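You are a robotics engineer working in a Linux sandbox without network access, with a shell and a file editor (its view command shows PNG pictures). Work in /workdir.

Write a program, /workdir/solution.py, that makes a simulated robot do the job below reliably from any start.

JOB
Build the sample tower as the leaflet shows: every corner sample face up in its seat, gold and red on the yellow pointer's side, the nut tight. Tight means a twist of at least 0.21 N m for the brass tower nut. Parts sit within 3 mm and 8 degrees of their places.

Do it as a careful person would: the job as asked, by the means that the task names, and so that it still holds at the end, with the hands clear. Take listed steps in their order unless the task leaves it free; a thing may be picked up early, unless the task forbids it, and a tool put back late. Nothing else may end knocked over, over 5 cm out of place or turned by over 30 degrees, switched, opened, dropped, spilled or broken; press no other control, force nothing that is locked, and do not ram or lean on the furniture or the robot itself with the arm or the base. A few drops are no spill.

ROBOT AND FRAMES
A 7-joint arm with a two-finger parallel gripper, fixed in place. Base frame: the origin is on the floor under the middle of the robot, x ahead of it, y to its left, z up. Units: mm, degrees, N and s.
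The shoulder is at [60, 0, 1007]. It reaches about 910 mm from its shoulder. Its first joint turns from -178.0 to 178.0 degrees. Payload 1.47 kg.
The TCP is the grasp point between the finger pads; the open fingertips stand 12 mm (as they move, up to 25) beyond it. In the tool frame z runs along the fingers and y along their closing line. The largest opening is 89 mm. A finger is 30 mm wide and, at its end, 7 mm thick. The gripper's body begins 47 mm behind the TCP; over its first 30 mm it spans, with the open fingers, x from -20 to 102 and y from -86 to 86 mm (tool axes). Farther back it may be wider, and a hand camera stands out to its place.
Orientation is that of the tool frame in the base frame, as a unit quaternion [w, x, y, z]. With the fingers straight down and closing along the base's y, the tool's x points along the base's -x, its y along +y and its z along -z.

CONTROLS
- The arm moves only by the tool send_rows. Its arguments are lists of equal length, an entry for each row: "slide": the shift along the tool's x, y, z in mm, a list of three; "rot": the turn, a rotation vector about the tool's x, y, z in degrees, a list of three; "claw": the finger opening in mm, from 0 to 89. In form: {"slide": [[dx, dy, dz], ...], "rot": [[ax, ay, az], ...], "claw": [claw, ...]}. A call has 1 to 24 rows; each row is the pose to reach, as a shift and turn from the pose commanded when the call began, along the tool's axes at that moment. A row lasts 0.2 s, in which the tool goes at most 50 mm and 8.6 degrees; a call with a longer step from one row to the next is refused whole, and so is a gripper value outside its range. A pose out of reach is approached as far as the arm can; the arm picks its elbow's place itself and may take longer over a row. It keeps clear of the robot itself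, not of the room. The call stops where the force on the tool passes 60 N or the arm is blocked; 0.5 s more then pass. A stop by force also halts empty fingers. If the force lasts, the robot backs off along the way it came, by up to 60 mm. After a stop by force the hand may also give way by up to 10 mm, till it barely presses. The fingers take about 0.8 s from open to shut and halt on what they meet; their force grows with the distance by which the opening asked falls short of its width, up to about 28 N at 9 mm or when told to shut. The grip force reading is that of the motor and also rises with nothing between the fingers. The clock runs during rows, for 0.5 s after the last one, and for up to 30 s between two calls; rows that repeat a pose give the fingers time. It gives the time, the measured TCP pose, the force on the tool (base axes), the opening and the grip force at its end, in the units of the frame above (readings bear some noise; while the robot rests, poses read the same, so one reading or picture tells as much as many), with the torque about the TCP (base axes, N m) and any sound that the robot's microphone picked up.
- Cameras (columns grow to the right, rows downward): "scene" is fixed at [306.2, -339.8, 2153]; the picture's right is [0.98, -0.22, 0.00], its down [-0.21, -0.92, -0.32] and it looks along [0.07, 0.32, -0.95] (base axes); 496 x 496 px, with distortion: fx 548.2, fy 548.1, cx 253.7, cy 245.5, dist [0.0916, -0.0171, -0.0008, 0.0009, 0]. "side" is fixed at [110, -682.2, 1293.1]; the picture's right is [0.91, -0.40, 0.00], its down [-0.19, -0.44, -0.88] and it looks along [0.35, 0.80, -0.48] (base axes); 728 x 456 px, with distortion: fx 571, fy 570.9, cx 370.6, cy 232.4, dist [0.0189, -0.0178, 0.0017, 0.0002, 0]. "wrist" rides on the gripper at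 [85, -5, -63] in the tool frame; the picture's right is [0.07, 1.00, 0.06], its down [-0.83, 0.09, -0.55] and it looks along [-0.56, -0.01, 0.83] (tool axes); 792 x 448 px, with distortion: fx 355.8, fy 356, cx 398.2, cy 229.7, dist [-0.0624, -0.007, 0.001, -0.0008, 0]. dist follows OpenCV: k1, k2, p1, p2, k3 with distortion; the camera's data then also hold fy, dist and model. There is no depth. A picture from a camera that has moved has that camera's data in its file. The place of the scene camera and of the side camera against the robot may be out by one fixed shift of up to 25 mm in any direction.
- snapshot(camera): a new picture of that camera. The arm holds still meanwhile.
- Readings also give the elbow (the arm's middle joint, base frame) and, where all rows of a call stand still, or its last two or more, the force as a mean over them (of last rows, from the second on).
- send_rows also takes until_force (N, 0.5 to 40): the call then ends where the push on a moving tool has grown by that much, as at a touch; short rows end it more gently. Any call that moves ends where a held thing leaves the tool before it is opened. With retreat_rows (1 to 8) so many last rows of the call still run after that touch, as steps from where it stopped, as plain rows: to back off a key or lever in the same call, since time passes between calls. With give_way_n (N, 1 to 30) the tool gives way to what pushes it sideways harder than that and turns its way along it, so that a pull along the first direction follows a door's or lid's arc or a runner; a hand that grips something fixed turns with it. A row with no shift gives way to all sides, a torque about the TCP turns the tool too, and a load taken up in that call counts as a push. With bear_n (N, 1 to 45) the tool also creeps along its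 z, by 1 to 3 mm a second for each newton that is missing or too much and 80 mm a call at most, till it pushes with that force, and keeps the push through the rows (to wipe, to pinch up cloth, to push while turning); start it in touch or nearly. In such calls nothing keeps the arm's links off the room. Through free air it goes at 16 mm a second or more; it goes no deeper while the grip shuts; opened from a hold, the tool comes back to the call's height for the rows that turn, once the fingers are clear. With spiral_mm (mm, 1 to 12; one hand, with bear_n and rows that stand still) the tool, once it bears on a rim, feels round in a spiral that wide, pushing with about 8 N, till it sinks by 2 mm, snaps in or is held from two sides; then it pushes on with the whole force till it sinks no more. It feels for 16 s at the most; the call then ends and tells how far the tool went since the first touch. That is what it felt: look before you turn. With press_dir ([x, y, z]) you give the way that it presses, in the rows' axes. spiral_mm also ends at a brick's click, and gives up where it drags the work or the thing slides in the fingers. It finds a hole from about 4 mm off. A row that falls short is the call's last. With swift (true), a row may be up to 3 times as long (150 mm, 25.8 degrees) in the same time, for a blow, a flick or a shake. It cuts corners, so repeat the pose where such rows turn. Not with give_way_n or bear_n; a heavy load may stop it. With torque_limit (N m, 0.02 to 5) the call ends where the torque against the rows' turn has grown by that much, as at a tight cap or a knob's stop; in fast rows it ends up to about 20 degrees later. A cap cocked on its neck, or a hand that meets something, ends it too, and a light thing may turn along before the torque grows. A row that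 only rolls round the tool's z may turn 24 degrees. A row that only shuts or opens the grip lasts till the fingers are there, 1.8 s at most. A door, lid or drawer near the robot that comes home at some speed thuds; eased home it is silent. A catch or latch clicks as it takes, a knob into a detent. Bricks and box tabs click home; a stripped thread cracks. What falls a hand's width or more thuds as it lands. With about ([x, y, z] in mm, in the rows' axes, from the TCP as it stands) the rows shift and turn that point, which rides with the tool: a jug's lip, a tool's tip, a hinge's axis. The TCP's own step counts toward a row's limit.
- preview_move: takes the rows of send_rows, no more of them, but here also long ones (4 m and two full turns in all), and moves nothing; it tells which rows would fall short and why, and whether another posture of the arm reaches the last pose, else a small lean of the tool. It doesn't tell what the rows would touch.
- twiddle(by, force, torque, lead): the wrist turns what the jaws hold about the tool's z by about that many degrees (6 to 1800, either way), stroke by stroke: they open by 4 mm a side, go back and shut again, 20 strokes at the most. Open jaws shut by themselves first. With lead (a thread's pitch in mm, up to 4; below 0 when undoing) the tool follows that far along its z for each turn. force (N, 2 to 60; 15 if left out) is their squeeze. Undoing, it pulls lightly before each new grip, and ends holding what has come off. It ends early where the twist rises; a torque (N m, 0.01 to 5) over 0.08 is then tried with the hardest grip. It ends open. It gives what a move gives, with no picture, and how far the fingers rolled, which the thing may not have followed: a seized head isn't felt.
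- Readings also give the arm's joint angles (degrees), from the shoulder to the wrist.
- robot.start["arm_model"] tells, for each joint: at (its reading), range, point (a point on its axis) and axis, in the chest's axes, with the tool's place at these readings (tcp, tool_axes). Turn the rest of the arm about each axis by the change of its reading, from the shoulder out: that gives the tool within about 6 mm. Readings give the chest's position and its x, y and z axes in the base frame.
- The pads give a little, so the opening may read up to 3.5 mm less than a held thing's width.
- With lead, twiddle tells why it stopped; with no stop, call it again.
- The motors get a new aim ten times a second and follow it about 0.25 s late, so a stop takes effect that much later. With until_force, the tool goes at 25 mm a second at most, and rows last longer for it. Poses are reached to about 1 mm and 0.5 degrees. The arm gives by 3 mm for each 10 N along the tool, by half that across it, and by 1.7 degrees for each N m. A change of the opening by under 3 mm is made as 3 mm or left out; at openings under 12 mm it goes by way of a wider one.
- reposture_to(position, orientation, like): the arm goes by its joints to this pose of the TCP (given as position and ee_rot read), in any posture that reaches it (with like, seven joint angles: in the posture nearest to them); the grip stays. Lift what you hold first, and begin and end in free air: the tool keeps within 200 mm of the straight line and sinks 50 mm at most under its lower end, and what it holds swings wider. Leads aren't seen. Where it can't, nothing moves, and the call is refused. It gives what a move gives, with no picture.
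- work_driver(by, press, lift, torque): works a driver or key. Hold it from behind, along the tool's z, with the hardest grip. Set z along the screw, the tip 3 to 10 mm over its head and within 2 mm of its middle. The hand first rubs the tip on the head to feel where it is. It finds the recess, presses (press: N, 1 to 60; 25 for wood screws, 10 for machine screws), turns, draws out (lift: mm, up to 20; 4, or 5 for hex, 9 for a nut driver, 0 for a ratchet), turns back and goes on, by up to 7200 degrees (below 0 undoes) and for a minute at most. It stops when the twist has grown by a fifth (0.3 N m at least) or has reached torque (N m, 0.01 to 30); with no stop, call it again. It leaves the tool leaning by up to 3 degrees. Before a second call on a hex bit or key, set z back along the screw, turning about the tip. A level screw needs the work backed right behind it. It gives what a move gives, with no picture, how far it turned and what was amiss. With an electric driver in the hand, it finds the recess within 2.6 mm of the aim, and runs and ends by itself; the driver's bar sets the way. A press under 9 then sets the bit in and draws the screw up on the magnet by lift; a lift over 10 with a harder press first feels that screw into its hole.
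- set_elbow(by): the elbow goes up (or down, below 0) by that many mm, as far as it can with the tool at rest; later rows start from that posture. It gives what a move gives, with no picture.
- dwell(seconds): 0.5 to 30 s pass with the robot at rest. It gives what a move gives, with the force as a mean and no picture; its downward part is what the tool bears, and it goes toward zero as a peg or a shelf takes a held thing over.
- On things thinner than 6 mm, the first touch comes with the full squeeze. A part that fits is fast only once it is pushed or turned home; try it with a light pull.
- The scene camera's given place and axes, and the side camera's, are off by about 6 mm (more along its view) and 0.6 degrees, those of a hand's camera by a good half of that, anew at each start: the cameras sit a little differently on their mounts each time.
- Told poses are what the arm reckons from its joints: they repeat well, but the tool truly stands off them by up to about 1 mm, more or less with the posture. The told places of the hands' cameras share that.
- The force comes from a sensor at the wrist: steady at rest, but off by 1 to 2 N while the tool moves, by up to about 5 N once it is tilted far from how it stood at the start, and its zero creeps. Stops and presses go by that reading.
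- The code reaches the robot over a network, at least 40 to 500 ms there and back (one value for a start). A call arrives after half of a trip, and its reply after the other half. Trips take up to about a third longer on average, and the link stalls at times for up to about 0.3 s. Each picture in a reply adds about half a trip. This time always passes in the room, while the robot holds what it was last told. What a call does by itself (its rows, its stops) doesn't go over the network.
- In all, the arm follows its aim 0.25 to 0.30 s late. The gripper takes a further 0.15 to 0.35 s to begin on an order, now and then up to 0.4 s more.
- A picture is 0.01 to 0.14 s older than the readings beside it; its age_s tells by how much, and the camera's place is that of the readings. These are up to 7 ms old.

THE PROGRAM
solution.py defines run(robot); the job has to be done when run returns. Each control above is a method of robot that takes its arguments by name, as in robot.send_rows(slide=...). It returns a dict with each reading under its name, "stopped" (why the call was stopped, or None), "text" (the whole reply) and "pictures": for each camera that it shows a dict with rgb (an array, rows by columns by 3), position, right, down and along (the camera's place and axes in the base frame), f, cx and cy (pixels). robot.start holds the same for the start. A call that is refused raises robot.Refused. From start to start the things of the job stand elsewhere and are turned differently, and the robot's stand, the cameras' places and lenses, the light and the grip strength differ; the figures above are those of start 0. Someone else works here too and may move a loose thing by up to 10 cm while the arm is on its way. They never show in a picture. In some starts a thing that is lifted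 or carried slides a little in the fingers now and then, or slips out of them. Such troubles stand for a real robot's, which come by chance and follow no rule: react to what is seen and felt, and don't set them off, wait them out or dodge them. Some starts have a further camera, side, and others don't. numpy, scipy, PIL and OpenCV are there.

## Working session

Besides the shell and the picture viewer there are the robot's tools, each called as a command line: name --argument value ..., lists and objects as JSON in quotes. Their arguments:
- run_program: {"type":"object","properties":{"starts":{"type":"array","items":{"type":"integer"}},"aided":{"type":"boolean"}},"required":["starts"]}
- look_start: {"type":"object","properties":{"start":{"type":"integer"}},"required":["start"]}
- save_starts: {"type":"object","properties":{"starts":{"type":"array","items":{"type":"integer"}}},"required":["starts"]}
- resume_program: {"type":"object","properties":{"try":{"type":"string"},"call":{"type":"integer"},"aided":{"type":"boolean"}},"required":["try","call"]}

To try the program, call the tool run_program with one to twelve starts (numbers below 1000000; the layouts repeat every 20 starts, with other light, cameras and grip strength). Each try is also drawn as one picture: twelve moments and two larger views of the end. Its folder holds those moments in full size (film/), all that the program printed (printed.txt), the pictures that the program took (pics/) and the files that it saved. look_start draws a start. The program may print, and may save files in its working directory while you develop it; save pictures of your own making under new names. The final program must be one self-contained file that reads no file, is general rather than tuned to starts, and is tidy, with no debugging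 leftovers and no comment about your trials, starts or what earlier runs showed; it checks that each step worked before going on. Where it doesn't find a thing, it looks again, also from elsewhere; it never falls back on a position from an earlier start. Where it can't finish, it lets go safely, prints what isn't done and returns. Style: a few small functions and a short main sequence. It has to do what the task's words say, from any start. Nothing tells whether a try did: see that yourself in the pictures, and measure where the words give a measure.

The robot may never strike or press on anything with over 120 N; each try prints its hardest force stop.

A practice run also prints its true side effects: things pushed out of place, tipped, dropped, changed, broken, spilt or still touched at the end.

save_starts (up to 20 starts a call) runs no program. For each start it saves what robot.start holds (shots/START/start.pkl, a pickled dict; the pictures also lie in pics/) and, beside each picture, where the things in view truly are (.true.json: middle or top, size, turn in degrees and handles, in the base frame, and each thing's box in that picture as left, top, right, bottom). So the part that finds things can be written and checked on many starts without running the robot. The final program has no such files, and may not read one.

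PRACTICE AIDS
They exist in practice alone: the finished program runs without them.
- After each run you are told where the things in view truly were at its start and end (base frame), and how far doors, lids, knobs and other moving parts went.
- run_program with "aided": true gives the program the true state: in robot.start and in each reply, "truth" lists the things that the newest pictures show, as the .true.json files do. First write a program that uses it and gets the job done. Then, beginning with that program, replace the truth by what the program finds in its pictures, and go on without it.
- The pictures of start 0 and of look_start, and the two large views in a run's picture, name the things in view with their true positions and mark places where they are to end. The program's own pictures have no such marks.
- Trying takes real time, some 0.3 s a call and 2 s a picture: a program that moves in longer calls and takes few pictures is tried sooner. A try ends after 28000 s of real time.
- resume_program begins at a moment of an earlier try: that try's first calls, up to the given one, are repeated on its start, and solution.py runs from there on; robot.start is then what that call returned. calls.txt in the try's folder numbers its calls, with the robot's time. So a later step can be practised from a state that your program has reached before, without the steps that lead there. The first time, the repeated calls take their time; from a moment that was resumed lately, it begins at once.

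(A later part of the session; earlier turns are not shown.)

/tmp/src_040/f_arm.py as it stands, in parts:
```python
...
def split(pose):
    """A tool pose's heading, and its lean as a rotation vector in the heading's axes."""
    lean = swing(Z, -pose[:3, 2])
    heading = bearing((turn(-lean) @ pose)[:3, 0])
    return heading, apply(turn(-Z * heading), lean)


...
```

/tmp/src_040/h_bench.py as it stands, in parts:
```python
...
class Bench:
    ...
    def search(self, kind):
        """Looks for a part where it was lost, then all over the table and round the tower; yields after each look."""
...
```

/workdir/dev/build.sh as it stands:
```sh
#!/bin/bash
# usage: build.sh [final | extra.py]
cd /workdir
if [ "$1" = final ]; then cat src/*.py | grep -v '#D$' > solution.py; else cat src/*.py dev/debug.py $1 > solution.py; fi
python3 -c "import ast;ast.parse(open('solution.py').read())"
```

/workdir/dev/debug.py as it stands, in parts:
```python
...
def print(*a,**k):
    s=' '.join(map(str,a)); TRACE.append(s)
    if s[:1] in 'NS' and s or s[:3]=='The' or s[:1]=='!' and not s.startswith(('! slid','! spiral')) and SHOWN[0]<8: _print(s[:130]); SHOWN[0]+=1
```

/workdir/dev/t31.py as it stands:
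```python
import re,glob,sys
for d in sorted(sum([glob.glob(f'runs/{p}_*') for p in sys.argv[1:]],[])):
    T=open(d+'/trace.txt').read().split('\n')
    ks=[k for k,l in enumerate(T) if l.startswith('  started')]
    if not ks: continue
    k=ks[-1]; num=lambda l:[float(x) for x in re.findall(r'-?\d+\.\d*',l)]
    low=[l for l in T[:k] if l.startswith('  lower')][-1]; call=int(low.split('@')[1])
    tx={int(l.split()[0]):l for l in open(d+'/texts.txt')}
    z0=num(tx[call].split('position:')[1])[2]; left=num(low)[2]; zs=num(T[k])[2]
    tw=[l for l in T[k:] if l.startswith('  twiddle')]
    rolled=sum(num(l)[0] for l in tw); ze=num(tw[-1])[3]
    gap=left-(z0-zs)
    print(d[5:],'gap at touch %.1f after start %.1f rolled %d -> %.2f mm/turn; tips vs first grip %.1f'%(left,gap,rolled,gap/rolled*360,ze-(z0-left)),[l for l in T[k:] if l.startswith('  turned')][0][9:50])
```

```bash
cd /workdir && dev/build.sh && rm -rf /tmp/src_041 && cp -r src /tmp/src_041; python3 -c "import solution"
```

```text
(no output)
```

run_program --starts '[600,601,604,605,608,611,613,614,616,617,618,619]'

```text
start 600: the program ran to its end; ended at 1308 s after 570 calls; force stops 0; side effects: none; picture: runs/041_start600/film.png
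truly, at the start (base frame, mm): tower foot middle [438.0, 200.0, 839.0], turned -83.0 degrees; black sleeve middle [199.0, 603.0, 764.0], turned -172.0 degrees; large tier middle [432.0, 577.0, 764.0], turned -173.0 degrees; large gold corner sample middle [446.0, 13.0, 761.0], turned -21.0 degrees; large red corner sample middle [589.0, 95.0, 761.0], turned -135.0 degrees; large blue corner sample middle [362.0, -15.0, 761.0], turned -25.0 degrees; large white corner sample middle [525.0, 53.0, 761.0], turned -31.0 degrees; black sleeve middle [179.0, 507.0, 764.0], turned 48.0 degrees; medium tier middle [276.0, 345.0, 764.0], turned -160.0 degrees; medium gold corner sample middle [632.0, -72.0, 761.0], turned -80.0 degrees; medium red corner sample middle [406.0, -124.0, 761.0], turned -28.0 degrees; medium blue corner sample middle [535.0, -75.0, 761.0], turned 174.0 degrees; medium white corner sample middle [473.0, -84.0, 761.0], turned -27.0 degrees; black sleeve middle [247.0, 457.0, 764.0], turned -169.0 degrees; small tier middle [449.0, 380.0, 764.0], turned 8.0 degrees; small gold corner sample middle [562.0, -212.0, 760.0], turned -103.0 degrees
truly, at the end (base frame, mm): tower foot middle [437.0, 200.0, 839.0], turned -82.0 degrees; black sleeve middle [451.0, 202.0, 818.0], turned 132.0 degrees; large tier middle [451.0, 202.0, 795.0], turned -172.0 degrees; large gold corner sample middle [402.0, 240.0, 798.0], turned -82.0 degrees; large red corner sample middle [413.0, 153.0, 798.0], turned 8.0 degrees; large blue corner sample middle [500.0, 165.0, 798.0], turned 98.0 degrees; large white corner sample middle [489.0, 252.0, 798.0], turned -172.0 degrees; black sleeve middle [451.0, 203.0, 864.0], turned -5.0 degrees; medium tier middle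 [451.0, 202.0, 841.0], turned -172.0 degrees; medium gold corner sample middle [411.0, 232.0, 843.0], turned -82.0 degrees; medium red corner sample middle [421.0, 162.0, 843.0], turned 8.0 degrees; medium blue corner sample middle [490.0, 172.0, 843.0], turned 98.0 degrees; medium white corner sample middle [480.0, 242.0, 843.0], turned -173.0 degrees; black sleeve middle [451.0, 203.0, 772.0], turned 155.0 degrees; small tier middle [451.0, 202.0, 886.0], turned 8.0 degrees; small gold corner sample middle [420.0, 225.0, 888.0], turned -80.0 degrees
The tower is built and the nut is tight.
wall 1317 cpu 82

start 601: the program ran to its end; ended at 1400 s after 625 calls; force stops 0; side effects: none; picture: runs/041_start601/film.png
truly, at the start (base frame, mm): tower foot middle [418.0, 158.0, 838.0], turned -63.0 degrees; black sleeve middle [198.0, 588.0, 759.0], turned -118.0 degrees; large tier middle [434.0, 528.0, 759.0], turned 85.0 degrees; large gold corner sample middle [388.0, -37.0, 757.0], turned 152.0 degrees; large red corner sample middle [581.0, 34.0, 757.0], turned 1.0 degrees; large blue corner sample middle [487.0, 17.0, 757.0], turned -56.0 degrees; large white corner sample middle [303.0, -8.0, 757.0], turned 146.0 degrees; black sleeve middle [208.0, 524.0, 759.0], turned 36.0 degrees; medium tier middle [267.0, 357.0, 759.0], turned 98.0 degrees; medium gold corner sample middle [357.0, -131.0, 756.0], turned -39.0 degrees; medium red corner sample middle [557.0, -78.0, 756.0], turned 8.0 degrees; medium blue corner sample middle [501.0, -139.0, 756.0], turned -51.0 degrees; medium white corner sample middle [427.0, -123.0, 756.0], turned -39.0 degrees; black sleeve middle [205.0, 466.0, 759.0], turned 122.0 degrees; small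 tier middle [434.0, 353.0, 759.0], turned 155.0 degrees; small gold corner sample middle [451.0, -202.0, 756.0], turned -71.0 degrees
truly, at the end (base frame, mm): tower foot middle [418.0, 158.0, 838.0], turned -63.0 degrees; black sleeve middle [431.0, 165.0, 864.0], turned 152.0 degrees; large tier middle [431.0, 165.0, 793.0], turned 27.0 degrees; large gold corner sample middle [370.0, 185.0, 796.0], turned -63.0 degrees; large red corner sample middle [410.0, 104.0, 796.0], turned 27.0 degrees; large blue corner sample middle [493.0, 145.0, 796.0], turned 117.0 degrees; large white corner sample middle [451.0, 226.0, 796.0], turned -153.0 degrees; black sleeve middle [430.0, 164.0, 816.0], turned -12.0 degrees; medium tier middle [431.0, 165.0, 840.0], turned 26.0 degrees; medium gold corner sample middle [381.0, 181.0, 843.0], turned -64.0 degrees; medium red corner sample middle [414.0, 116.0, 843.0], turned 26.0 degrees; medium blue corner sample middle [480.0, 149.0, 843.0], turned 116.0 degrees; medium white corner sample middle [448.0, 214.0, 843.0], turned -154.0 degrees; black sleeve middle [432.0, 165.0, 769.0], turned 81.0 degrees; small tier middle [431.0, 165.0, 888.0], turned 116.0 degrees; small gold corner sample middle [393.0, 178.0, 890.0], turned -64.0 degrees
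! 114.00 sleeve : the sleeve is no longer where it was [191. 589. 818.] 40.00 @50
! not there small white sample [674.7 319.5 759.9] @430
! overview for small white sample @430
The tower is built and the nut is tight.
wall 1302 cpu 98

start 604: the program ran to its end; ended at 1466 s after 673 calls; force stops 0; side effects: none; picture: runs/041_start604/film.png
truly, at the start (base frame, mm): tower foot middle [563.0, 198.0, 841.0], turned -75.0 degrees; black sleeve middle [326.0, 648.0, 760.0], turned -180.0 degrees; large tier middle [498.0, 596.0, 768.0], turned -108.0 degrees; large gold corner sample middle [545.0, 19.0, 767.0], turned -57.0 degrees; large red corner sample middle [739.0, 38.0, 766.0], turned 10.0 degrees; large blue corner sample middle [445.0, 1.0, 767.0], turned 133.0 degrees; large white corner sample middle [634.0, 14.0, 767.0], turned -51.0 degrees; black sleeve middle [350.0, 532.0, 768.0], turned -65.0 degrees; medium tier middle [387.0, 328.0, 768.0], turned -26.0 degrees; medium gold corner sample middle [688.0, -108.0, 766.0], turned 161.0 degrees; medium red corner sample middle [455.0, -95.0, 766.0], turned -158.0 degrees; medium blue corner sample middle [547.0, -99.0, 766.0], turned -54.0 degrees; medium white corner sample middle [615.0, -71.0, 766.0], turned -7.0 degrees; black sleeve middle [500.0, 413.0, 768.0], turned 122.0 degrees; small tier middle [590.0, 395.0, 768.0], turned -160.0 degrees; small gold corner sample middle [478.0, -177.0, 766.0], turned -39.0 degrees
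truly, at the end (base frame, mm): tower foot middle [562.0, 197.0, 841.0], turned -74.0 degrees; black sleeve middle [575.0, 201.0, 865.0], turned 38.0 degrees; large tier middle [575.0, 201.0, 798.0], turned -164.0 degrees; large gold corner sample middle [522.0, 230.0, 801.0], turned -74.0 degrees; large red corner sample middle [546.0, 148.0, 801.0], turned 16.0 degrees; large blue corner sample middle [628.0, 171.0, 801.0], turned 107.0 degrees; large white corner sample middle [605.0, 253.0, 801.0], turned -164.0 degrees; black sleeve middle [575.0, 201.0, 821.0], turned -110.0 degrees; medium tier middle [576.0, 201.0, 843.0], turned -74.0 degrees; medium gold corner sample middle [534.0, 225.0, 845.0], turned -74.0 degrees; medium red corner sample middle [551.0, 159.0, 845.0], turned 16.0 degrees; medium blue corner sample middle [618.0, 178.0, 845.0], turned 106.0 degrees; medium white corner sample middle [600.0, 243.0, 845.0], turned -164.0 degrees; black sleeve middle [575.0, 202.0, 776.0], turned 63.0 degrees; small tier middle [576.0, 201.0, 887.0], turned -164.0 degrees; small gold corner sample middle [543.0, 219.0, 889.0], turned -75.0 degrees
! 589.40 medium blue sample : the arm did not get where it should (stopped in row 9: the held thing  [567. -40. 824.] 41.60 @289
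! regrasp sleeve 90.00 90.00 [354.8 402.  769.5] [ 0.  0. 38.] @383
! regrasp small tier 0.00 0.00 [413.9 354.  757.6] [ 0.  0. 38.] @424
! 1067.20 small gold sample : the arm did not get where it should (stopped in row 10: the held thing [545.   7. 924.] 13.70 @547
! 1192.50 nut : the arm did not get where it should (stopped in row 6: the held thing  [442. 379. 844.] 0.00 @617
The tower is built and the nut is tight.
wall 1422 cpu 96

start 605: the program ran to its end; ended at 1370 s after 577 calls; force stops 0; side effects: none; picture: runs/041_start605/film.png
truly, at the start (base frame, mm): tower foot middle [582.0, 289.0, 838.0], turned -64.0 degrees; black sleeve middle [325.0, 696.0, 755.0], turned -38.0 degrees; large tier middle [583.0, 658.0, 763.0], turned 101.0 degrees; large gold corner sample middle [515.0, 98.0, 761.0], turned -37.0 degrees; large red corner sample middle [714.0, 102.0, 757.0], turned -73.0 degrees; large blue corner sample middle [556.0, 80.0, 761.0], turned 142.0 degrees; large white corner sample middle [435.0, 61.0, 761.0], turned -147.0 degrees; black sleeve middle [331.0, 610.0, 763.0], turned -135.0 degrees; medium tier middle [435.0, 443.0, 763.0], turned -65.0 degrees; medium gold corner sample middle [446.0, -62.0, 760.0], turned 131.0 degrees; medium red corner sample middle [605.0, 1.0, 760.0], turned -27.0 degrees; medium blue corner sample middle [520.0, -35.0, 760.0], turned 132.0 degrees; medium white corner sample middle [688.0, -14.0, 760.0], turned -63.0 degrees; black sleeve middle [380.0, 540.0, 763.0], turned 152.0 degrees; small tier middle [656.0, 492.0, 763.0], turned 16.0 degrees; small gold corner sample middle [542.0, -137.0, 760.0], turned -162.0 degrees
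truly, at the end (base frame, mm): tower foot middle [582.0, 289.0, 838.0], turned -64.0 degrees; black sleeve middle [594.0, 295.0, 862.0], turned -72.0 degrees; large tier middle [594.0, 294.0, 794.0], turned 25.0 degrees; large gold corner sample middle [537.0, 316.0, 797.0], turned -65.0 degrees; large red corner sample middle [573.0, 237.0, 797.0], turned 25.0 degrees; large blue corner sample middle [652.0, 274.0, 797.0], turned 115.0 degrees; large white corner sample middle [615.0, 352.0, 797.0], turned -155.0 degrees; black sleeve middle [594.0, 295.0, 817.0], turned -171.0 degrees; medium tier middle [594.0, 295.0, 840.0], turned -65.0 degrees; medium gold corner sample middle [548.0, 312.0, 842.0], turned -65.0 degrees; medium red corner sample middle [578.0, 248.0, 842.0], turned 25.0 degrees; medium blue corner sample middle [640.0, 278.0, 842.0], turned 116.0 degrees; medium white corner sample middle [611.0, 341.0, 842.0], turned -155.0 degrees; black sleeve middle [593.0, 295.0, 772.0], turned 73.0 degrees; small tier middle [594.0, 295.0, 885.0], turned -66.0 degrees; small gold corner sample middle [559.0, 309.0, 887.0], turned -66.0 degrees
! regrasp large tier 0.00 0.00 [582.2 618.  752.1] [ 0.  0. 38.] @78
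The tower is built and the nut is tight.
wall 1317 cpu 78

start 608: the program ran to its end; ended at 1556 s after 625 calls; force stops 0; side effects: none; picture: runs/041_start608/film.png
truly, at the start (base frame, mm): tower foot middle [588.0, 164.0, 833.0], turned -119.0 degrees; black sleeve middle [491.0, 570.0, 755.0], turned 87.0 degrees; large tier middle [691.0, 507.0, 755.0], turned 89.0 degrees; large gold corner sample middle [425.0, -7.0, 753.0], turned 126.0 degrees; large red corner sample middle [736.0, -19.0, 750.0], turned 11.0 degrees; large blue corner sample middle [616.0, -32.0, 753.0], turned 163.0 degrees; large white corner sample middle [538.0, -33.0, 753.0], turned -37.0 degrees; black sleeve middle [511.0, 449.0, 755.0], turned -64.0 degrees; medium tier middle [521.0, 353.0, 755.0], turned 0.0 degrees; medium gold corner sample middle [645.0, -206.0, 752.0], turned -138.0 degrees; medium red corner sample middle [487.0, -128.0, 752.0], turned 128.0 degrees; medium blue corner sample middle [582.0, -134.0, 752.0], turned -12.0 degrees; medium white corner sample middle [421.0, -131.0, 752.0], turned 96.0 degrees; black sleeve middle [510.0, 518.0, 755.0], turned -5.0 degrees; small tier middle [713.0, 341.0, 755.0], turned 95.0 degrees; small gold corner sample middle [382.0, -246.0, 752.0], turned 72.0 degrees
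truly, at the end (base frame, mm): tower foot middle [589.0, 166.0, 833.0], turned -119.0 degrees; black sleeve middle [601.0, 159.0, 764.0], turned 58.0 degrees; large tier middle [601.0, 159.0, 788.0], turned 61.0 degrees; large gold corner sample middle [584.0, 221.0, 791.0], turned -119.0 degrees; large red corner sample middle [539.0, 142.0, 791.0], turned -30.0 degrees; large blue corner sample middle [618.0, 98.0, 791.0], turned 61.0 degrees; large white corner sample middle [663.0, 177.0, 791.0], turned 151.0 degrees; black sleeve middle [602.0, 159.0, 859.0], turned -97.0 degrees; medium tier middle [601.0, 159.0, 835.0], turned -29.0 degrees; medium gold corner sample middle [587.0, 209.0, 837.0], turned -119.0 degrees; medium red corner sample middle [552.0, 145.0, 837.0], turned -29.0 degrees; medium blue corner sample middle [616.0, 110.0, 837.0], turned 60.0 degrees; medium white corner sample middle [651.0, 173.0, 837.0], turned 151.0 degrees; black sleeve middle [601.0, 159.0, 811.0], turned -51.0 degrees; small tier middle [601.0, 159.0, 882.0], turned 61.0 degrees; small gold corner sample middle [590.0, 198.0, 884.0], turned -120.0 degrees
! 566.80 medium tier : the arm did not get where it should (stopped in row 4: the held thing  [515. 353. 972.] 0.00 @239
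! 849.00 medium gold sample : the arm did not get where it should (stopped in row 6: the held thing  [645. -38. 815.] 15.60 @370
The tower is built and the nut is tight.
wall 1433 cpu 81

start 611: the program ran to its end; ended at 1407 s after 608 calls; force stops 0; side effects: none; picture: runs/041_start611/film.png
truly, at the start (base frame, mm): tower foot middle [587.0, 244.0, 830.0], turned -76.0 degrees; black sleeve middle [444.0, 660.0, 751.0], turned 166.0 degrees; large tier middle [670.0, 573.0, 751.0], turned 84.0 degrees; large gold corner sample middle [521.0, 41.0, 748.0], turned 137.0 degrees; large red corner sample middle [709.0, 59.0, 748.0], turned -71.0 degrees; large blue corner sample middle [631.0, 22.0, 748.0], turned -16.0 degrees; large white corner sample middle [436.0, 24.0, 748.0], turned 151.0 degrees; black sleeve middle [602.0, 467.0, 751.0], turned 20.0 degrees; medium tier middle [479.0, 426.0, 751.0], turned -7.0 degrees; medium gold corner sample middle [585.0, -103.0, 748.0], turned 155.0 degrees; medium red corner sample middle [680.0, -124.0, 748.0], turned 99.0 degrees; medium blue corner sample middle [527.0, -93.0, 748.0], turned -60.0 degrees; medium white corner sample middle [440.0, -86.0, 748.0], turned 80.0 degrees; black sleeve middle [447.0, 565.0, 751.0], turned 16.0 degrees; small tier middle [688.0, 398.0, 751.0], turned -5.0 degrees; small gold corner sample middle [423.0, -199.0, 747.0], turned -93.0 degrees
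truly, at the end (base frame, mm): tower foot middle [586.0, 246.0, 830.0], turned -88.0 degrees; black sleeve middle [601.0, 246.0, 808.0], turned 122.0 degrees; large tier middle [601.0, 246.0, 784.0], turned 91.0 degrees; large gold corner sample middle [554.0, 291.0, 787.0], turned -89.0 degrees; large red corner sample middle [556.0, 199.0, 787.0], turned 2.0 degrees; large blue corner sample middle [648.0, 202.0, 787.0], turned 92.0 degrees; large white corner sample middle [646.0, 294.0, 787.0], turned -179.0 degrees; black sleeve middle [602.0, 246.0, 856.0], turned -9.0 degrees; medium tier middle [601.0, 247.0, 832.0], turned -87.0 degrees; medium gold corner sample middle [562.0, 282.0, 835.0], turned -87.0 degrees; medium red corner sample middle [567.0, 207.0, 835.0], turned 3.0 degrees; medium blue corner sample middle [640.0, 212.0, 835.0], turned 93.0 degrees; medium white corner sample middle [636.0, 285.0, 835.0], turned -177.0 degrees; black sleeve middle [602.0, 246.0, 760.0], turned -42.0 degrees; small tier middle [601.0, 246.0, 880.0], turned -88.0 degrees; small gold corner sample middle [572.0, 274.0, 882.0], turned -88.0 degrees
! regrasp large tier 0.00 0.00 [630.  570.2 738.5] [ 0.  0. 38.] @84
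! not there large white sample [ 962.4 -322.9  740.5] @125
The tower is built and the nut is tight.
wall 1344 cpu 85

start 613: the program ran to its end; ended at 1473 s after 662 calls; force stops 0; side effects: none; picture: runs/041_start613/film.png
truly, at the start (base frame, mm): tower foot middle [465.0, 246.0, 828.0], turned -75.0 degrees; black sleeve middle [182.0, 603.0, 752.0], turned 145.0 degrees; large tier middle [455.0, 606.0, 752.0], turned 113.0 degrees; large gold corner sample middle [498.0, 107.0, 749.0], turned -52.0 degrees; large red corner sample middle [651.0, 108.0, 749.0], turned -179.0 degrees; large blue corner sample middle [576.0, 107.0, 749.0], turned -20.0 degrees; large white corner sample middle [405.0, 70.0, 749.0], turned 111.0 degrees; black sleeve middle [200.0, 553.0, 752.0], turned -4.0 degrees; medium tier middle [316.0, 393.0, 752.0], turned -151.0 degrees; medium gold corner sample middle [433.0, -72.0, 749.0], turned -90.0 degrees; medium red corner sample middle [664.0, -6.0, 749.0], turned -73.0 degrees; medium blue corner sample middle [512.0, -12.0, 749.0], turned -36.0 degrees; medium white corner sample middle [593.0, -47.0, 749.0], turned -75.0 degrees; black sleeve middle [231.0, 515.0, 752.0], turned -161.0 degrees; small tier middle [481.0, 428.0, 752.0], turned -90.0 degrees; small gold corner sample middle [381.0, -135.0, 748.0], turned -50.0 degrees
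truly, at the end (base frame, mm): tower foot middle [464.0, 246.0, 828.0], turned -75.0 degrees; black sleeve middle [479.0, 250.0, 807.0], turned 99.0 degrees; large tier middle [478.0, 249.0, 783.0], turned 105.0 degrees; large gold corner sample middle [424.0, 281.0, 786.0], turned -76.0 degrees; large red corner sample middle [447.0, 195.0, 786.0], turned 15.0 degrees; large blue corner sample middle [533.0, 218.0, 786.0], turned 105.0 degrees; large white corner sample middle [509.0, 304.0, 786.0], turned -166.0 degrees; black sleeve middle [478.0, 250.0, 853.0], turned -56.0 degrees; medium tier middle [478.0, 250.0, 830.0], turned -167.0 degrees; medium gold corner sample middle [435.0, 276.0, 832.0], turned -76.0 degrees; medium red corner sample middle [451.0, 206.0, 832.0], turned 14.0 degrees; medium blue corner sample middle [521.0, 223.0, 832.0], turned 103.0 degrees; medium white corner sample middle [505.0, 293.0, 832.0], turned -167.0 degrees; black sleeve middle [477.0, 249.0, 760.0], turned 172.0 degrees; small tier middle [478.0, 250.0, 876.0], turned -169.0 degrees; small gold corner sample middle [445.0, 272.0, 878.0], turned -78.0 degrees
! 893.90 small blue sample : the arm did not get where it should (stopped in row 21: the held thing [517.  27. 808.] 25.20 @436
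! 1068.80 header : the arm did not get where it should (stopped in row 5: the held thing  [459. 358. 992.] 0.00 @536
! regrasp header 90.00 90.00 [304.4 426.  750.8] [ 0.  0. 38.] @555
! regrasp header 90.00 0.00 [437.9 402.  740.2] [ 0.  0. 38.] @571
The tower is built and the nut is tight.
wall 1489 cpu 96

start 614: the program ran to its end; ended at 1432 s after 636 calls; force stops 0; side effects: none; picture: runs/041_start614/film.png
truly, at the start (base frame, mm): tower foot middle [482.0, 39.0, 826.0], turned -81.0 degrees; black sleeve middle [286.0, 473.0, 742.0], turned 94.0 degrees; large tier middle [534.0, 433.0, 752.0], turned -80.0 degrees; large gold corner sample middle [422.0, -137.0, 749.0], turned 124.0 degrees; large red corner sample middle [600.0, -73.0, 749.0], turned -26.0 degrees; large blue corner sample middle [366.0, -150.0, 749.0], turned -82.0 degrees; large white corner sample middle [517.0, -146.0, 749.0], turned -79.0 degrees; black sleeve middle [350.0, 418.0, 752.0], turned -29.0 degrees; medium tier middle [384.0, 249.0, 752.0], turned -85.0 degrees; medium gold corner sample middle [360.0, -240.0, 748.0], turned -162.0 degrees; medium red corner sample middle [453.0, -253.0, 748.0], turned -53.0 degrees; medium blue corner sample middle [528.0, -248.0, 748.0], turned -42.0 degrees; medium white corner sample middle [587.0, -234.0, 748.0], turned 18.0 degrees; black sleeve middle [316.0, 384.0, 752.0], turned -21.0 degrees; small tier middle [539.0, 226.0, 752.0], turned -117.0 degrees; small gold corner sample middle [325.0, -389.0, 745.0], turned -87.0 degrees
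truly, at the end (base frame, mm): tower foot middle [413.0, 68.0, 826.0], turned -82.0 degrees; black sleeve middle [427.0, 70.0, 851.0], turned 5.0 degrees; large tier middle [427.0, 70.0, 782.0], turned 8.0 degrees; large gold corner sample middle [379.0, 108.0, 785.0], turned -82.0 degrees; large red corner sample middle [390.0, 21.0, 785.0], turned 8.0 degrees; large blue corner sample middle [477.0, 33.0, 785.0], turned 98.0 degrees; large white corner sample middle [465.0, 119.0, 785.0], turned -173.0 degrees; black sleeve middle [428.0, 70.0, 759.0], turned -36.0 degrees; medium tier middle [427.0, 71.0, 828.0], turned -82.0 degrees; medium gold corner sample middle [387.0, 100.0, 830.0], turned -82.0 degrees; medium red corner sample middle [397.0, 31.0, 830.0], turned 8.0 degrees; medium blue corner sample middle [466.0, 41.0, 830.0], turned 98.0 degrees; medium white corner sample middle [457.0, 110.0, 830.0], turned -173.0 degrees; black sleeve middle [427.0, 70.0, 805.0], turned -74.0 degrees; small tier middle [427.0, 70.0, 873.0], turned -172.0 degrees; small gold corner sample middle [397.0, 93.0, 875.0], turned -82.0 degrees
! tower search [ 63.6 -39.6   0.    0.    0.   -0.9] 0.89 @45
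! 391.60 large gold sample : the large gold sample was not lifted [ 440. -124.  802.] 57.60 @189
! 895.60 small white sample : the arm did not get where it should (stopped in row 5: the held thing  [ 535. -288.  807.] 18.80 @44
The tower is built and the nut is tight.
wall 1407 cpu 93

start 616: the program ran to its end; ended at 1431 s after 618 calls; force stops 0; side effects: none; picture: runs/041_start616/film.png
truly, at the start (base frame, mm): tower foot middle [472.0, 335.0, 832.0], turned 16.0 degrees; black sleeve middle [244.0, 762.0, 759.0], turned -139.0 degrees; large tier middle [464.0, 752.0, 759.0], turned -112.0 degrees; large gold corner sample middle [529.0, 156.0, 756.0], turned 134.0 degrees; large red corner sample middle [619.0, 231.0, 756.0], turned -103.0 degrees; large blue corner sample middle [380.0, 121.0, 756.0], turned -171.0 degrees; large white corner sample middle [448.0, 137.0, 756.0], turned 129.0 degrees; black sleeve middle [244.0, 675.0, 759.0], turned -42.0 degrees; medium tier middle [307.0, 537.0, 759.0], turned -94.0 degrees; medium gold corner sample middle [435.0, 26.0, 755.0], turned 112.0 degrees; medium red corner sample middle [508.0, 50.0, 755.0], turned -8.0 degrees; medium blue corner sample middle [556.0, 58.0, 755.0], turned 178.0 degrees; medium white corner sample middle [625.0, 92.0, 755.0], turned -178.0 degrees; black sleeve middle [406.0, 518.0, 759.0], turned 92.0 degrees; small tier middle [496.0, 567.0, 759.0], turned -97.0 degrees; small gold corner sample middle [418.0, -87.0, 755.0], turned 76.0 degrees
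truly, at the end (base frame, mm): tower foot middle [400.0, 322.0, 832.0], turned 16.0 degrees; black sleeve middle [396.0, 335.0, 856.0], turned 179.0 degrees; large tier middle [396.0, 335.0, 789.0], turned -74.0 degrees; large gold corner sample middle [367.0, 282.0, 792.0], turned 16.0 degrees; large red corner sample middle [449.0, 306.0, 792.0], turned 106.0 degrees; large blue corner sample middle [425.0, 388.0, 792.0], turned -164.0 degrees; large white corner sample middle [343.0, 365.0, 792.0], turned -73.0 degrees; black sleeve middle [396.0, 336.0, 811.0], turned -76.0 degrees; medium tier middle [396.0, 335.0, 834.0], turned -75.0 degrees; medium gold corner sample middle [372.0, 292.0, 836.0], turned 16.0 degrees; medium red corner sample middle [438.0, 310.0, 836.0], turned 106.0 degrees; medium blue corner sample middle [421.0, 377.0, 836.0], turned -165.0 degrees; medium white corner sample middle [354.0, 360.0, 836.0], turned -75.0 degrees; black sleeve middle [396.0, 335.0, 766.0], turned 82.0 degrees; small tier middle [396.0, 335.0, 878.0], turned -164.0 degrees; small gold corner sample middle [378.0, 302.0, 880.0], turned 17.0 degrees
! tower search [ -6.7 -73.1   0.    0.    0.   -0. ] 0.88 @46
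! regrasp large tier 0.00 0.00 [462.  738.1 747.4] [ 0.  0. 38.] @83
! second look medium gold sample @376
The tower is built and the nut is tight.
wall 1404 cpu 83

start 617: the program ran to its end; ended at 1448 s after 649 calls; force stops 0; side effects: none; picture: runs/041_start617/film.png
truly, at the start (base frame, mm): tower foot middle [578.0, 98.0, 844.0], turned -108.0 degrees; black sleeve middle [481.0, 572.0, 757.0], turned 63.0 degrees; large tier middle [689.0, 466.0, 766.0], turned 1.0 degrees; large gold corner sample middle [517.0, -87.0, 763.0], turned -59.0 degrees; large red corner sample middle [638.0, -111.0, 763.0], turned 119.0 degrees; large blue corner sample middle [432.0, -39.0, 763.0], turned 63.0 degrees; large white corner sample middle [598.0, -97.0, 763.0], turned -63.0 degrees; black sleeve middle [493.0, 464.0, 766.0], turned 35.0 degrees; medium tier middle [509.0, 295.0, 766.0], turned 83.0 degrees; medium gold corner sample middle [481.0, -222.0, 762.0], turned -61.0 degrees; medium red corner sample middle [633.0, -245.0, 762.0], turned -136.0 degrees; medium blue corner sample middle [554.0, -216.0, 762.0], turned -108.0 degrees; medium white corner sample middle [402.0, -178.0, 762.0], turned -35.0 degrees; black sleeve middle [474.0, 396.0, 766.0], turned -132.0 degrees; small tier middle [733.0, 248.0, 766.0], turned -63.0 degrees; small gold corner sample middle [606.0, -322.0, 762.0], turned 122.0 degrees
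truly, at the end (base frame, mm): tower foot middle [578.0, 99.0, 844.0], turned -108.0 degrees; black sleeve middle [592.0, 94.0, 869.0], turned 16.0 degrees; large tier middle [592.0, 94.0, 798.0], turned -18.0 degrees; large gold corner sample middle [563.0, 152.0, 801.0], turned -109.0 degrees; large red corner sample middle [535.0, 65.0, 801.0], turned -18.0 degrees; large blue corner sample middle [622.0, 37.0, 801.0], turned 72.0 degrees; large white corner sample middle [649.0, 123.0, 801.0], turned 162.0 degrees; black sleeve middle [591.0, 94.0, 775.0], turned -13.0 degrees; medium tier middle [592.0, 94.0, 846.0], turned 71.0 degrees; medium gold corner sample middle [569.0, 140.0, 848.0], turned -109.0 degrees; medium red corner sample middle [546.0, 71.0, 848.0], turned -19.0 degrees; medium blue corner sample middle [615.0, 48.0, 848.0], turned 72.0 degrees; medium white corner sample middle [639.0, 116.0, 848.0], turned 162.0 degrees; black sleeve middle [591.0, 93.0, 822.0], turned -154.0 degrees; small tier middle [592.0, 94.0, 893.0], turned -108.0 degrees; small gold corner sample middle [574.0, 130.0, 895.0], turned -109.0 degrees
! 543.40 medium white sample : the arm did not get where it should (stopped in row 23: the held thing [531. -92. 907.] 0.00 @268
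! 965.60 small white sample : the arm did not get where it should (stopped in row 5: the held thing  [ 509. -163.  821.] 26.70 @47
The tower is built and the nut is tight.
wall 1370 cpu 90

start 618: the program ran to its end; ended at 613 s after 317 calls; force stops 0; side effects: none; picture: runs/041_start618/film.png
truly, at the start (base frame, mm): tower foot middle [448.0, 163.0, 837.0], turned 72.0 degrees; black sleeve middle [178.0, 507.0, 762.0], turned -143.0 degrees; large tier middle [412.0, 551.0, 762.0], turned 77.0 degrees; large gold corner sample middle [403.0, -9.0, 759.0], turned -43.0 degrees; large red corner sample middle [566.0, -76.0, 759.0], turned 82.0 degrees; large blue corner sample middle [298.0, -68.0, 759.0], turned 150.0 degrees; large white corner sample middle [479.0, -34.0, 759.0], turned -88.0 degrees; black sleeve middle [295.0, 441.0, 762.0], turned -143.0 degrees; medium tier middle [267.0, 322.0, 762.0], turned 100.0 degrees; medium gold corner sample middle [576.0, -192.0, 758.0], turned -102.0 degrees; medium red corner sample middle [485.0, -115.0, 758.0], turned 118.0 degrees; medium blue corner sample middle [401.0, -143.0, 758.0], turned 131.0 degrees; medium white corner sample middle [352.0, -149.0, 758.0], turned -37.0 degrees; black sleeve middle [247.0, 415.0, 762.0], turned -66.0 degrees; small tier middle [466.0, 352.0, 762.0], turned 12.0 degrees; small gold corner sample middle [413.0, -279.0, 758.0], turned 131.0 degrees
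truly, at the end (base frame, mm): tower foot middle [447.0, 163.0, 837.0], turned 72.0 degrees; black sleeve middle [433.0, 167.0, 770.0], turned 170.0 degrees; large tier middle [434.0, 167.0, 793.0], turned -18.0 degrees; large gold corner sample middle [462.0, 112.0, 796.0], turned 73.0 degrees; large red corner sample middle [489.0, 195.0, 796.0], turned 162.0 degrees; large blue corner sample middle [405.0, 222.0, 795.0], turned -108.0 degrees; large white corner sample middle [379.0, 139.0, 795.0], turned -18.0 degrees; black sleeve middle [434.0, 168.0, 816.0], turned -176.0 degrees; medium tier middle [434.0, 167.0, 839.0], turned 72.0 degrees; medium gold corner sample middle [576.0, -192.0, 758.0], turned -102.0 degrees; medium red corner sample middle [504.0, -22.0, 758.0], turned 112.0 degrees; medium blue corner sample middle [410.0, 211.0, 840.0], turned -107.0 degrees; medium white corner sample middle [390.0, 143.0, 840.0], turned -17.0 degrees; black sleeve middle [247.0, 415.0, 762.0], turned -66.0 degrees; small tier middle [466.0, 352.0, 762.0], turned 12.0 degrees; small gold corner sample middle [413.0, -279.0, 758.0], turned 131.0 degrees
! 599.40 medium red sample : the medium red sample is no longer where it was [ 493. -131.  816.] 69.50 @308
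! again check @312
! again check @313
Stopped: the robot refused a move (it found no way there; nothing moved)
Not done: medium red sample, medium gold sample, sleeve, small tier, small white sample, small blue sample, small red sample, smal
wall 584 cpu 51

start 619: the program ran to its end; ended at 1364 s after 620 calls; force stops 0; side effects: none; picture: runs/041_start619/film.png
truly, at the start (base frame, mm): tower foot middle [549.0, 231.0, 828.0], turned -67.0 degrees; black sleeve middle [293.0, 659.0, 752.0], turned 167.0 degrees; large tier middle [533.0, 606.0, 752.0], turned -177.0 degrees; large gold corner sample middle [439.0, 30.0, 749.0], turned -40.0 degrees; large red corner sample middle [710.0, 72.0, 746.0], turned 17.0 degrees; large blue corner sample middle [579.0, 67.0, 749.0], turned 20.0 degrees; large white corner sample middle [493.0, 31.0, 749.0], turned 153.0 degrees; black sleeve middle [294.0, 478.0, 752.0], turned 25.0 degrees; medium tier middle [436.0, 418.0, 752.0], turned 7.0 degrees; medium gold corner sample middle [447.0, -84.0, 748.0], turned -69.0 degrees; medium red corner sample middle [661.0, -13.0, 748.0], turned 32.0 degrees; medium blue corner sample middle [504.0, -62.0, 748.0], turned 162.0 degrees; medium white corner sample middle [578.0, -70.0, 748.0], turned 148.0 degrees; black sleeve middle [302.0, 429.0, 752.0], turned 11.0 degrees; small tier middle [572.0, 431.0, 752.0], turned 95.0 degrees; small gold corner sample middle [607.0, -135.0, 748.0], turned 117.0 degrees
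truly, at the end (base frame, mm): tower foot middle [549.0, 231.0, 828.0], turned -67.0 degrees; black sleeve middle [562.0, 237.0, 760.0], turned 117.0 degrees; large tier middle [562.0, 236.0, 783.0], turned 113.0 degrees; large gold corner sample middle [504.0, 261.0, 786.0], turned -67.0 degrees; large red corner sample middle [538.0, 178.0, 786.0], turned 23.0 degrees; large blue corner sample middle [619.0, 213.0, 786.0], turned 113.0 degrees; large white corner sample middle [586.0, 294.0, 786.0], turned -157.0 degrees; black sleeve middle [562.0, 237.0, 806.0], turned -12.0 degrees; medium tier middle [562.0, 237.0, 830.0], turned 23.0 degrees; medium gold corner sample middle [515.0, 255.0, 832.0], turned -67.0 degrees; medium red corner sample middle [543.0, 190.0, 832.0], turned 23.0 degrees; medium blue corner sample middle [609.0, 218.0, 832.0], turned 113.0 degrees; medium white corner sample middle [581.0, 284.0, 832.0], turned -158.0 degrees; black sleeve middle [561.0, 236.0, 853.0], turned -26.0 degrees; small tier middle [562.0, 237.0, 876.0], turned 22.0 degrees; small gold corner sample middle [526.0, 252.0, 878.0], turned -67.0 degrees
! 587.10 medium blue sample : the arm did not get where it should (stopped in row 15: the held thing [608. 131. 970.] 1.90 @289
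! regrasp medium blue sample 90.00 0.00 [558.1  41.9 739.7] [ 0.  0. 38.] @308
The tower is built and the nut is tight.
wall 1326 cpu 105
```

```bash
cd /workdir; tail -7 runs/041_start618/texts.txt | sed -e 's/chest position.*1\.0\]\]//' -e 's/ft_force.*grasp_force//' | cut -c1-420; tail -8 runs/041_start618/calls.txt | cut -c1-250;  tail -22 runs/041_start611/trace.txt | cut -c1-170; python3 dev/t31.py 040 041
```

```text
309 dwell {'seconds': 1.0} | t: 601.1 position: [492.9, -131.3, 816.3] ee_rot: [-0.002, 0.521, 0.854, 0.003] : 0.0 joint angles: [-21.6, 10.6, 4.6, 131.4, -0.9, 38.2, -133.6] elbow: [159.0, -34.9, 1285.0] 
310 send_rows {'claw': 3} | t: 602.7 position: [492.8, -131.3, 816.3] ee_rot: [0.002, 0.521, 0.854, 0.003] : 0.0 joint angles: [-21.6, 10.3, 4.6, 131.9, -0.8, 37.5, -133.7] elbow: [157.9, -34.0, 1285.9] joints allow a turn about the tool's z of: [350.0, -40.0] 
311 send_rows {'claw': 21} | t: 607.5 position: [443.7, -116.3, 1084.4] ee_rot: [0.037, 0.956, -0.144, 0.254] : 0.0 joint angles: [-43.8, -41.0, 21.2, 141.4, 22.9, 49.3, -17.4] elbow: [-38.8, 120.9, 1260.1] joints allow a turn about the tool's z of: [70.0, 0.0] 
312 send_rows {'claw': 5} | t: 609.1 position: [454.6, -51.4, 1076.0] ee_rot: [0.021, 0.969, -0.08, 0.233] : 0.0 joint angles: [-51.4, -45.7, 33.5, 139.5, 34.4, 56.6, -24.7] elbow: [-29.2, 158.0, 1243.0] out of reach, approached as far as the arm can: row 3 (row 3: the arm would meet the robot's body; short by 8.0 mm and 1.0 degrees) joints allow a turn about the tool's z of: [20.0, 0.0] 
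313 send_rows {'claw': 1} | t: 610.0 position: [454.8, -51.6, 1076.4] ee_rot: [0.02, 0.969, -0.08, 0.233] : 0.0 joint angles: [-51.4, -45.5, 33.4, 139.4, 34.4, 56.6, -24.7] elbow: [-29.2, 157.0, 1243.0] joints allow a turn about the tool's z of: [20.0, 0.0] 
314 send_rows {'claw': 1} | t: 610.9 position: [454.7, -51.6, 1076.4] ee_rot: [0.02, 0.969, -0.08, 0.233] : 0.1 joint angles: [-51.4, -45.6, 33.4, 139.4, 34.4, 56.6, -24.7] elbow: [-29.1, 158.0, 1242.9] joints allow a turn about the tool's z of: [20.0, 0.0] 
315 send_rows {'claw': 2, 'until_force': 10} | t: 613.1 position: [455.0, -51.8, 1116.6] ee_rot: [0.02, 0.969, -0.081, 0.233] : 0.1 joint angles: [-51.9, -44.7, 31.0, 133.0, 31.5, 62.2, -23.1] elbow: [-26.0, 154.1, 1247.0] joints allow a turn about the tool's z of: [20.0, -20.0] 
308 599.5 s snapshot
309 601.1 s dwell
310 602.7 s send_rows
311 607.5 s send_rows
312 609.1 s send_rows
313 610.0 s send_rows
314 610.9 s send_rows
315 613.1 s send_rows
  plan 0.03 31.05 inf @571
  pre [0.3 0.2 0.  0.  0.  0. ] 0.79 room 23.07 #207 @574
  down None [ 0.   0.4  0.7 -0.   0.1  0.1] [44. 50. -9. 77.  8. 53. 19.] @575
  route [0 0 0 0 0 0 0 0 0 0 0 0 0 0 0 0 0] 184.25 5 @577
  inhand [ 0.  -0.4  0.8  0.   0.   0. ] 0.99 31.20 #208 @579
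  rod [-0.2  0.4  0.1] 0.78 #209 @579
  lower False [-0.5 -0.4  0.6  0.1 -0.2  0.3] [-0.3  1.  -0.8] @580
  lower True [ 0.5 -0.4  9.5 -0.  -0.1 -0.3] [-0.1  1.3  0.6] @581
  started [600.6 246.9 955. ] [-1.3  0.9  4.4] [ 42.   26.4 -22.3  85.7  10.2  69.9  93.6] None @582
  pull [-0.5 -0.2  0. ] [-2.2  0.4 -1.2] stopped in row 8: the force on the tool chang @583
  twiddle 970.00 None [600.9 247.1 951.6] [-0.3  1.   0.3] @584
  twiddle 890.00 None [600.3 246.8 948.3] [-0.2  1.3 -0.2] @585
  twiddle 85.00 the twist at the wrist rose to the torque asked for [600.2 247.  947.5] [-0.1  1.3 -0.1] @586
  twiddle 1.00 the twist at the wrist rose to the torque asked for [600.2 247.  947.5] [-0.1  1.2 -0.1] @587
  turned [ 0.1  0.7 -0.1  0.   0.  -0.1] 0.77 @589
  tighten 0.30 4.60 stopped in row 14: the torque grew by the amo [-0.2 -0.4  0.   0.   0.2 18.4] [0.7 2.1 0. ] -0.22 32.00 @593
  turned [ 0.5  0.2 -0.2  0.   0.  -0.1] 0.83 @596
  tighten 0.33 4.72 None [ 0.6 -0.4 -0.2 -0.  -0.1 19.3] [-1.7 -0.5  5.6] 0.30 32.00 @600
  turned [  0.1  -0.2   0.1   0.    0.  -12.2] 0.76 @603
  tower [-0.1 -0.6 -0.   0.   0.   0.1] 0.78 0.75 #211 @607
  CHECK [-0.1  0.1  1.4  0.1 -0.2 -0. ] 0.95 0.50 #212 @607
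The tower is built and the nut is tight.
040_start502 gap at touch 8.2 after start 7.4 rolled 2033 -> 1.31 mm/turn; tips vs first grip 1.1 [ 1.   1.2  0.1  0.   0.  -0.5] 0.54 @656
040_start503 gap at touch 9.5 after start 9.0 rolled 2303 -> 1.41 mm/turn; tips vs first grip 1.3 [ 0.5 -0.5  0.1  0.   0.   0.3] 0.57 @580
040_start506 gap at touch 8.6 after start 8.0 rolled 1799 -> 1.60 mm/turn; tips vs first grip 2.6 [-0.6  0.4  0.1  0.   0.  -0. ] 0.65 @581
040_start507 gap at touch 9.6 after start 9.0 rolled 2404 -> 1.35 mm/turn; tips vs first grip 3.5 [ 1.  -0.8 -0.1  0.   0.   0.1] 0.69 @619
040_start509 gap at touch 9.0 after start 8.3 rolled 2100 -> 1.42 mm/turn; tips vs first grip 1.4 [ 0.2  0.3  0.1  0.   0.  -0.1] 0.70 @556
040_start510 gap at touch 7.2 after start 6.6 rolled 1582 -> 1.50 mm/turn; tips vs first grip 2.0 [ 0.5  0.6  0.   0.   0.  -0.7] 0.65 @644
040_start511 gap at touch 8.0 after start 7.0 rolled 1696 -> 1.49 mm/turn; tips vs first grip 2.5 [-0.4  0.3 -0.1  0.   0.  -0.3] 0.76 @665
040_start512 gap at touch 8.6 after start 8.0 rolled 2313 -> 1.25 mm/turn; tips vs first grip 2.0 [-0.1 -0.2 -0.2  0.   0.  -2.3] 0.75 @552
040_start515 gap at touch 6.3 after start 5.7 rolled 1579 -> 1.30 mm/turn; tips vs first grip 0.8 [-0.4  0.4 -0.4  0.   0.  -0.1] 0.77 @605
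040_start516 gap at touch 8.2 after start 7.7 rolled 2341 -> 1.18 mm/turn; tips vs first grip 2.1 [ 0.3 -0.6  0.1  0.   0.  -0.2] 0.77 @638
040_start517 gap at touch 8.7 after start 7.7 rolled 1935 -> 1.43 mm/turn; tips vs first grip 2.0 [ 0.3  0.3 -0.4  0.   0.  -0.1] 0.84 @680
040_start519 gap at touch 9.7 after start 8.8 rolled 1992 -> 1.59 mm/turn; tips vs first grip 3.0 [ 1.6  1.9 -0.1  0.   0.  -0.2] 0.72 @693
041_start600 gap at touch 7.7 after start 7.3 rolled 1688 -> 1.56 mm/turn; tips vs first grip 1.9 [ 0.7 -0.9 -0.3  0.   0.   1. ] 0.71 @551
041_start601 gap at touch 8.5 after start 8.2 rolled 1827 -> 1.62 mm/turn; tips vs first grip 4.2 [ 0.1  0.1 -0.1  0.   0.  -0.1] 0.77 @605
041_start604 gap at touch 8.8 after start 8.2 rolled 2111 -> 1.40 mm/turn; tips vs first grip 3.1 [1.6 0.9 0.  0.  0.  0.8] 0.70 @654
041_start605 gap at touch 10.8 after start 10.1 rolled 2434 -> 1.49 mm/turn; tips vs first grip 4.3 [ 0.6  0.5  0.2  0.   0.  -0.8] 0.75 @557
041_start608 gap at touch 8.7 after start 8.0 rolled 2161 -> 1.33 mm/turn; tips vs first grip 2.7 [-0.8 -1.5  0.2  0.   0.   0.1] 0.64 @606
041_start611 gap at touch 9.5 after start 8.8 rolled 1946 -> 1.63 mm/turn; tips vs first grip 1.3 [ 0.1  0.7 -0.1  0.   0.  -0.1] 0.77 @589
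041_start613 gap at touch 8.4 after start 7.8 rolled 1887 -> 1.49 mm/turn; tips vs first grip 3.0 [ 1.1  0.5 -0.   0.   0.  -0.3] 0.79 @629
041_start614 gap at touch 7.4 after start 7.0 rolled 1798 -> 1.40 mm/turn; tips vs first grip 2.9 [ 0.2 -0.2 -0.2  0.   0.  -0.1] 0.77 @617
041_start616 gap at touch 9.4 after start 8.8 rolled 2315 -> 1.37 mm/turn; tips vs first grip 0.6 [ 0.  -0.5 -0.1  0.   0.  -0.3] 0.73 @592
041_start617 gap at touch 9.7 after start 8.7 rolled 1935 -> 1.62 mm/turn; tips vs first grip 5.1 [-0.2  0.3 -0.2  0.   0.  -0.4] 0.77 @630
041_start619 gap at touch 7.7 after start 7.4 rolled 1994 -> 1.34 mm/turn; tips vs first grip 1.6 [ 0.5  0.1  0.   0.   0.  -0.5] 0.69 @600
```

```bash
cd /workdir && cat > dev/t35.py <<'EOF'
import re,glob,sys,collections
import numpy as np
np.set_printoptions(precision=0,suppress=True,linewidth=200)
R=[];F=[]
arr=lambda key,l: np.array(eval('['+re.search(key+r': \[([^\]]*)\]',l).group(1)+']'))
for d in sorted(sum([glob.glob(f'runs/{p}_*') for p in sys.argv[1:]],[])):
    for l in open(d+'/texts.txt'):
        if 'joint angles' not in l: continue
        j=arr('joint angles',l); p=arr('position',l)
        if 'out of reach' in l: print(d[-3:],l.split()[0],int(np.hypot(p[0]-60,p[1])),int(p[2]),j,l.split('as the arm can:')[1].split('joints allow')[0][:130])
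        if 'joints allow' in l:
            a=arr("tool's z of",l); (R if a[0]-a[1]<300 else F).append(np.r_[int(d[-3:]),int(l.split()[0]),np.hypot(p[0]-60,p[1]),p[2],j,a])
R=np.array(R);F=np.array(F); print(len(R),len(F)); print(R[np.argsort(R[:,-2]-R[:,-1])][:25]); print(np.percentile(R,[0,10,50,90,100],axis=0)); print(np.percentile(F,[0,1,50,99,100],axis=0))
EOF
python3 dev/t35.py 039 040 041 | cut -c1-220 | tail -70
```

```text
618 312 397 1076 [-51. -46.  34. 140.  34.  57. -25.]  row 3 (row 3: the arm would meet the robot's body; short by 8.0 mm and 1.0 degrees) 
96 15425
[[ 618.  313.  398. 1076.  -51.  -46.   33.  139.   34.   57.  -25.   20.    0.]
 [ 618.  314.  398. 1076.  -51.  -46.   33.  139.   34.   57.  -25.   20.    0.]
 [ 618.  312.  398. 1076.  -51.  -46.   34.  140.   34.   57.  -25.   20.    0.]
 [ 618.  315.  398. 1117.  -52.  -45.   31.  133.   32.   62.  -23.   20.  -20.]
 [ 618.  311.  401. 1084.  -44.  -41.   21.  141.   23.   49.  -17.   70.    0.]
 [ 418.  515.  397. 1007.  -30.  -32.   36.  138.   29.   59.  -41.   30. -150.]
 [ 614.  173.  356.  970.  -21.  -43.   12.  162.   32.   36.  -44.    0. -200.]
 [ 401.  175.  399.  983.  -22.  -37.   28.  153.   44.   38.  -48.    0. -200.]
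 [ 617.    8.  375. 1076.    7.  -27.   28.  123.   29.   83.  -95.  110.  -90.]
 [ 614.  174.  356.  945.  -19.  -40.   11.  165.   34.   31.  -46.   10. -200.]
 [ 401.  178.  397.  979.  -15.  -40.   35.  155.   44.   36.  -36.    0. -220.]
 [ 401.  176.  399.  963.  -21.  -34.   29.  155.   46.   34.  -50.   20. -200.]
 [ 618.  125.  250.  884.  -15.  -40.   -2.  166.   -1.   55.  -60.   50. -170.]
 [ 414.  574.  400.  999.  -16.  -41.   34.  153.   28.   35.   -7.    0. -230.]
 [ 614.  451.  380. 1046.  -18.  -43.   14.  151.   10.   42.   -1.    0. -230.]
 [ 512.    6.  400. 1089.   20.  -28.   28.  123.   31.   78.  -76.  120. -110.]
 [ 614.  145.  356.  969.  -14.  -43.    4.  163.   24.   34.  -38.   30. -200.]
 [ 414.  209.  400.  970.  -16.  -38.   37.  156.   30.   29.   -8.    0. -240.]
 [ 601.  501.  380.  990.    2.  -48.   40.  156.   36.   38.   -9.    0. -240.]
 [ 614.  176.  359.  971.  -10.  -52.   38.  162.   39.   37.  -13.    0. -240.]
 [ 601.  499.  380.  989.    2.  -48.   40.  156.   36.   38.   -9.    0. -240.]
 [ 507.  526.  346.  984.    5.  -26.   18.  138.    8.   68.  -71.  130. -110.]
 [ 404.  168.  400. 1085.  -14.  -40.   14.  142.   15.   47.  -12.   20. -220.]
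 [ 408.    8.  405. 1072.   11.  -23.   30.  122.   30.   78.  -86.  150.  -90.]
 [ 414.  576.  403. 1005.  -18.  -38.   33.  149.   22.   39.    1.    0. -240.]]
[[ 400.    6.  228.  772.  -52.  -53.  -27.   85.  -44.   26. -140.    0. -260.]
 [ 401.   50.  348.  818.  -20.  -49.   -3.   92.  -40.   33.  -72.    0. -240.]
 [ 507.  312.  399.  982.   -2.  -39.   22.  145.   24.   47.  -25.   50. -205.]
 [ 614.  551.  609. 1085.   90.   39.   37.  162.   35.   66.   -1.  150. -105.]
 [ 618.  713.  618. 1117.   96.   44.   40.  168.   46.   83.   44.  180.    0.]]
[[ 400.    2.  238.  762. -104.  -54.  -59.   35.  -91.   11. -155.    0. -360.]
 [ 400.   11.  320.  768.  -45.  -38.  -37.   47.  -63.   20. -134.   40. -340.]
 [ 510.  318.  514.  878.   18.   15.    2.  113.   -0.   53.    4.  190. -200.]
 [ 619.  674.  798. 1086.   75.   65.   37.  161.   55.   99.  132.  350.  -50.]
 [ 619.  748.  863. 1108.  104.   80.   65.  174.   82.  128.  149.  360.  -20.]]
```

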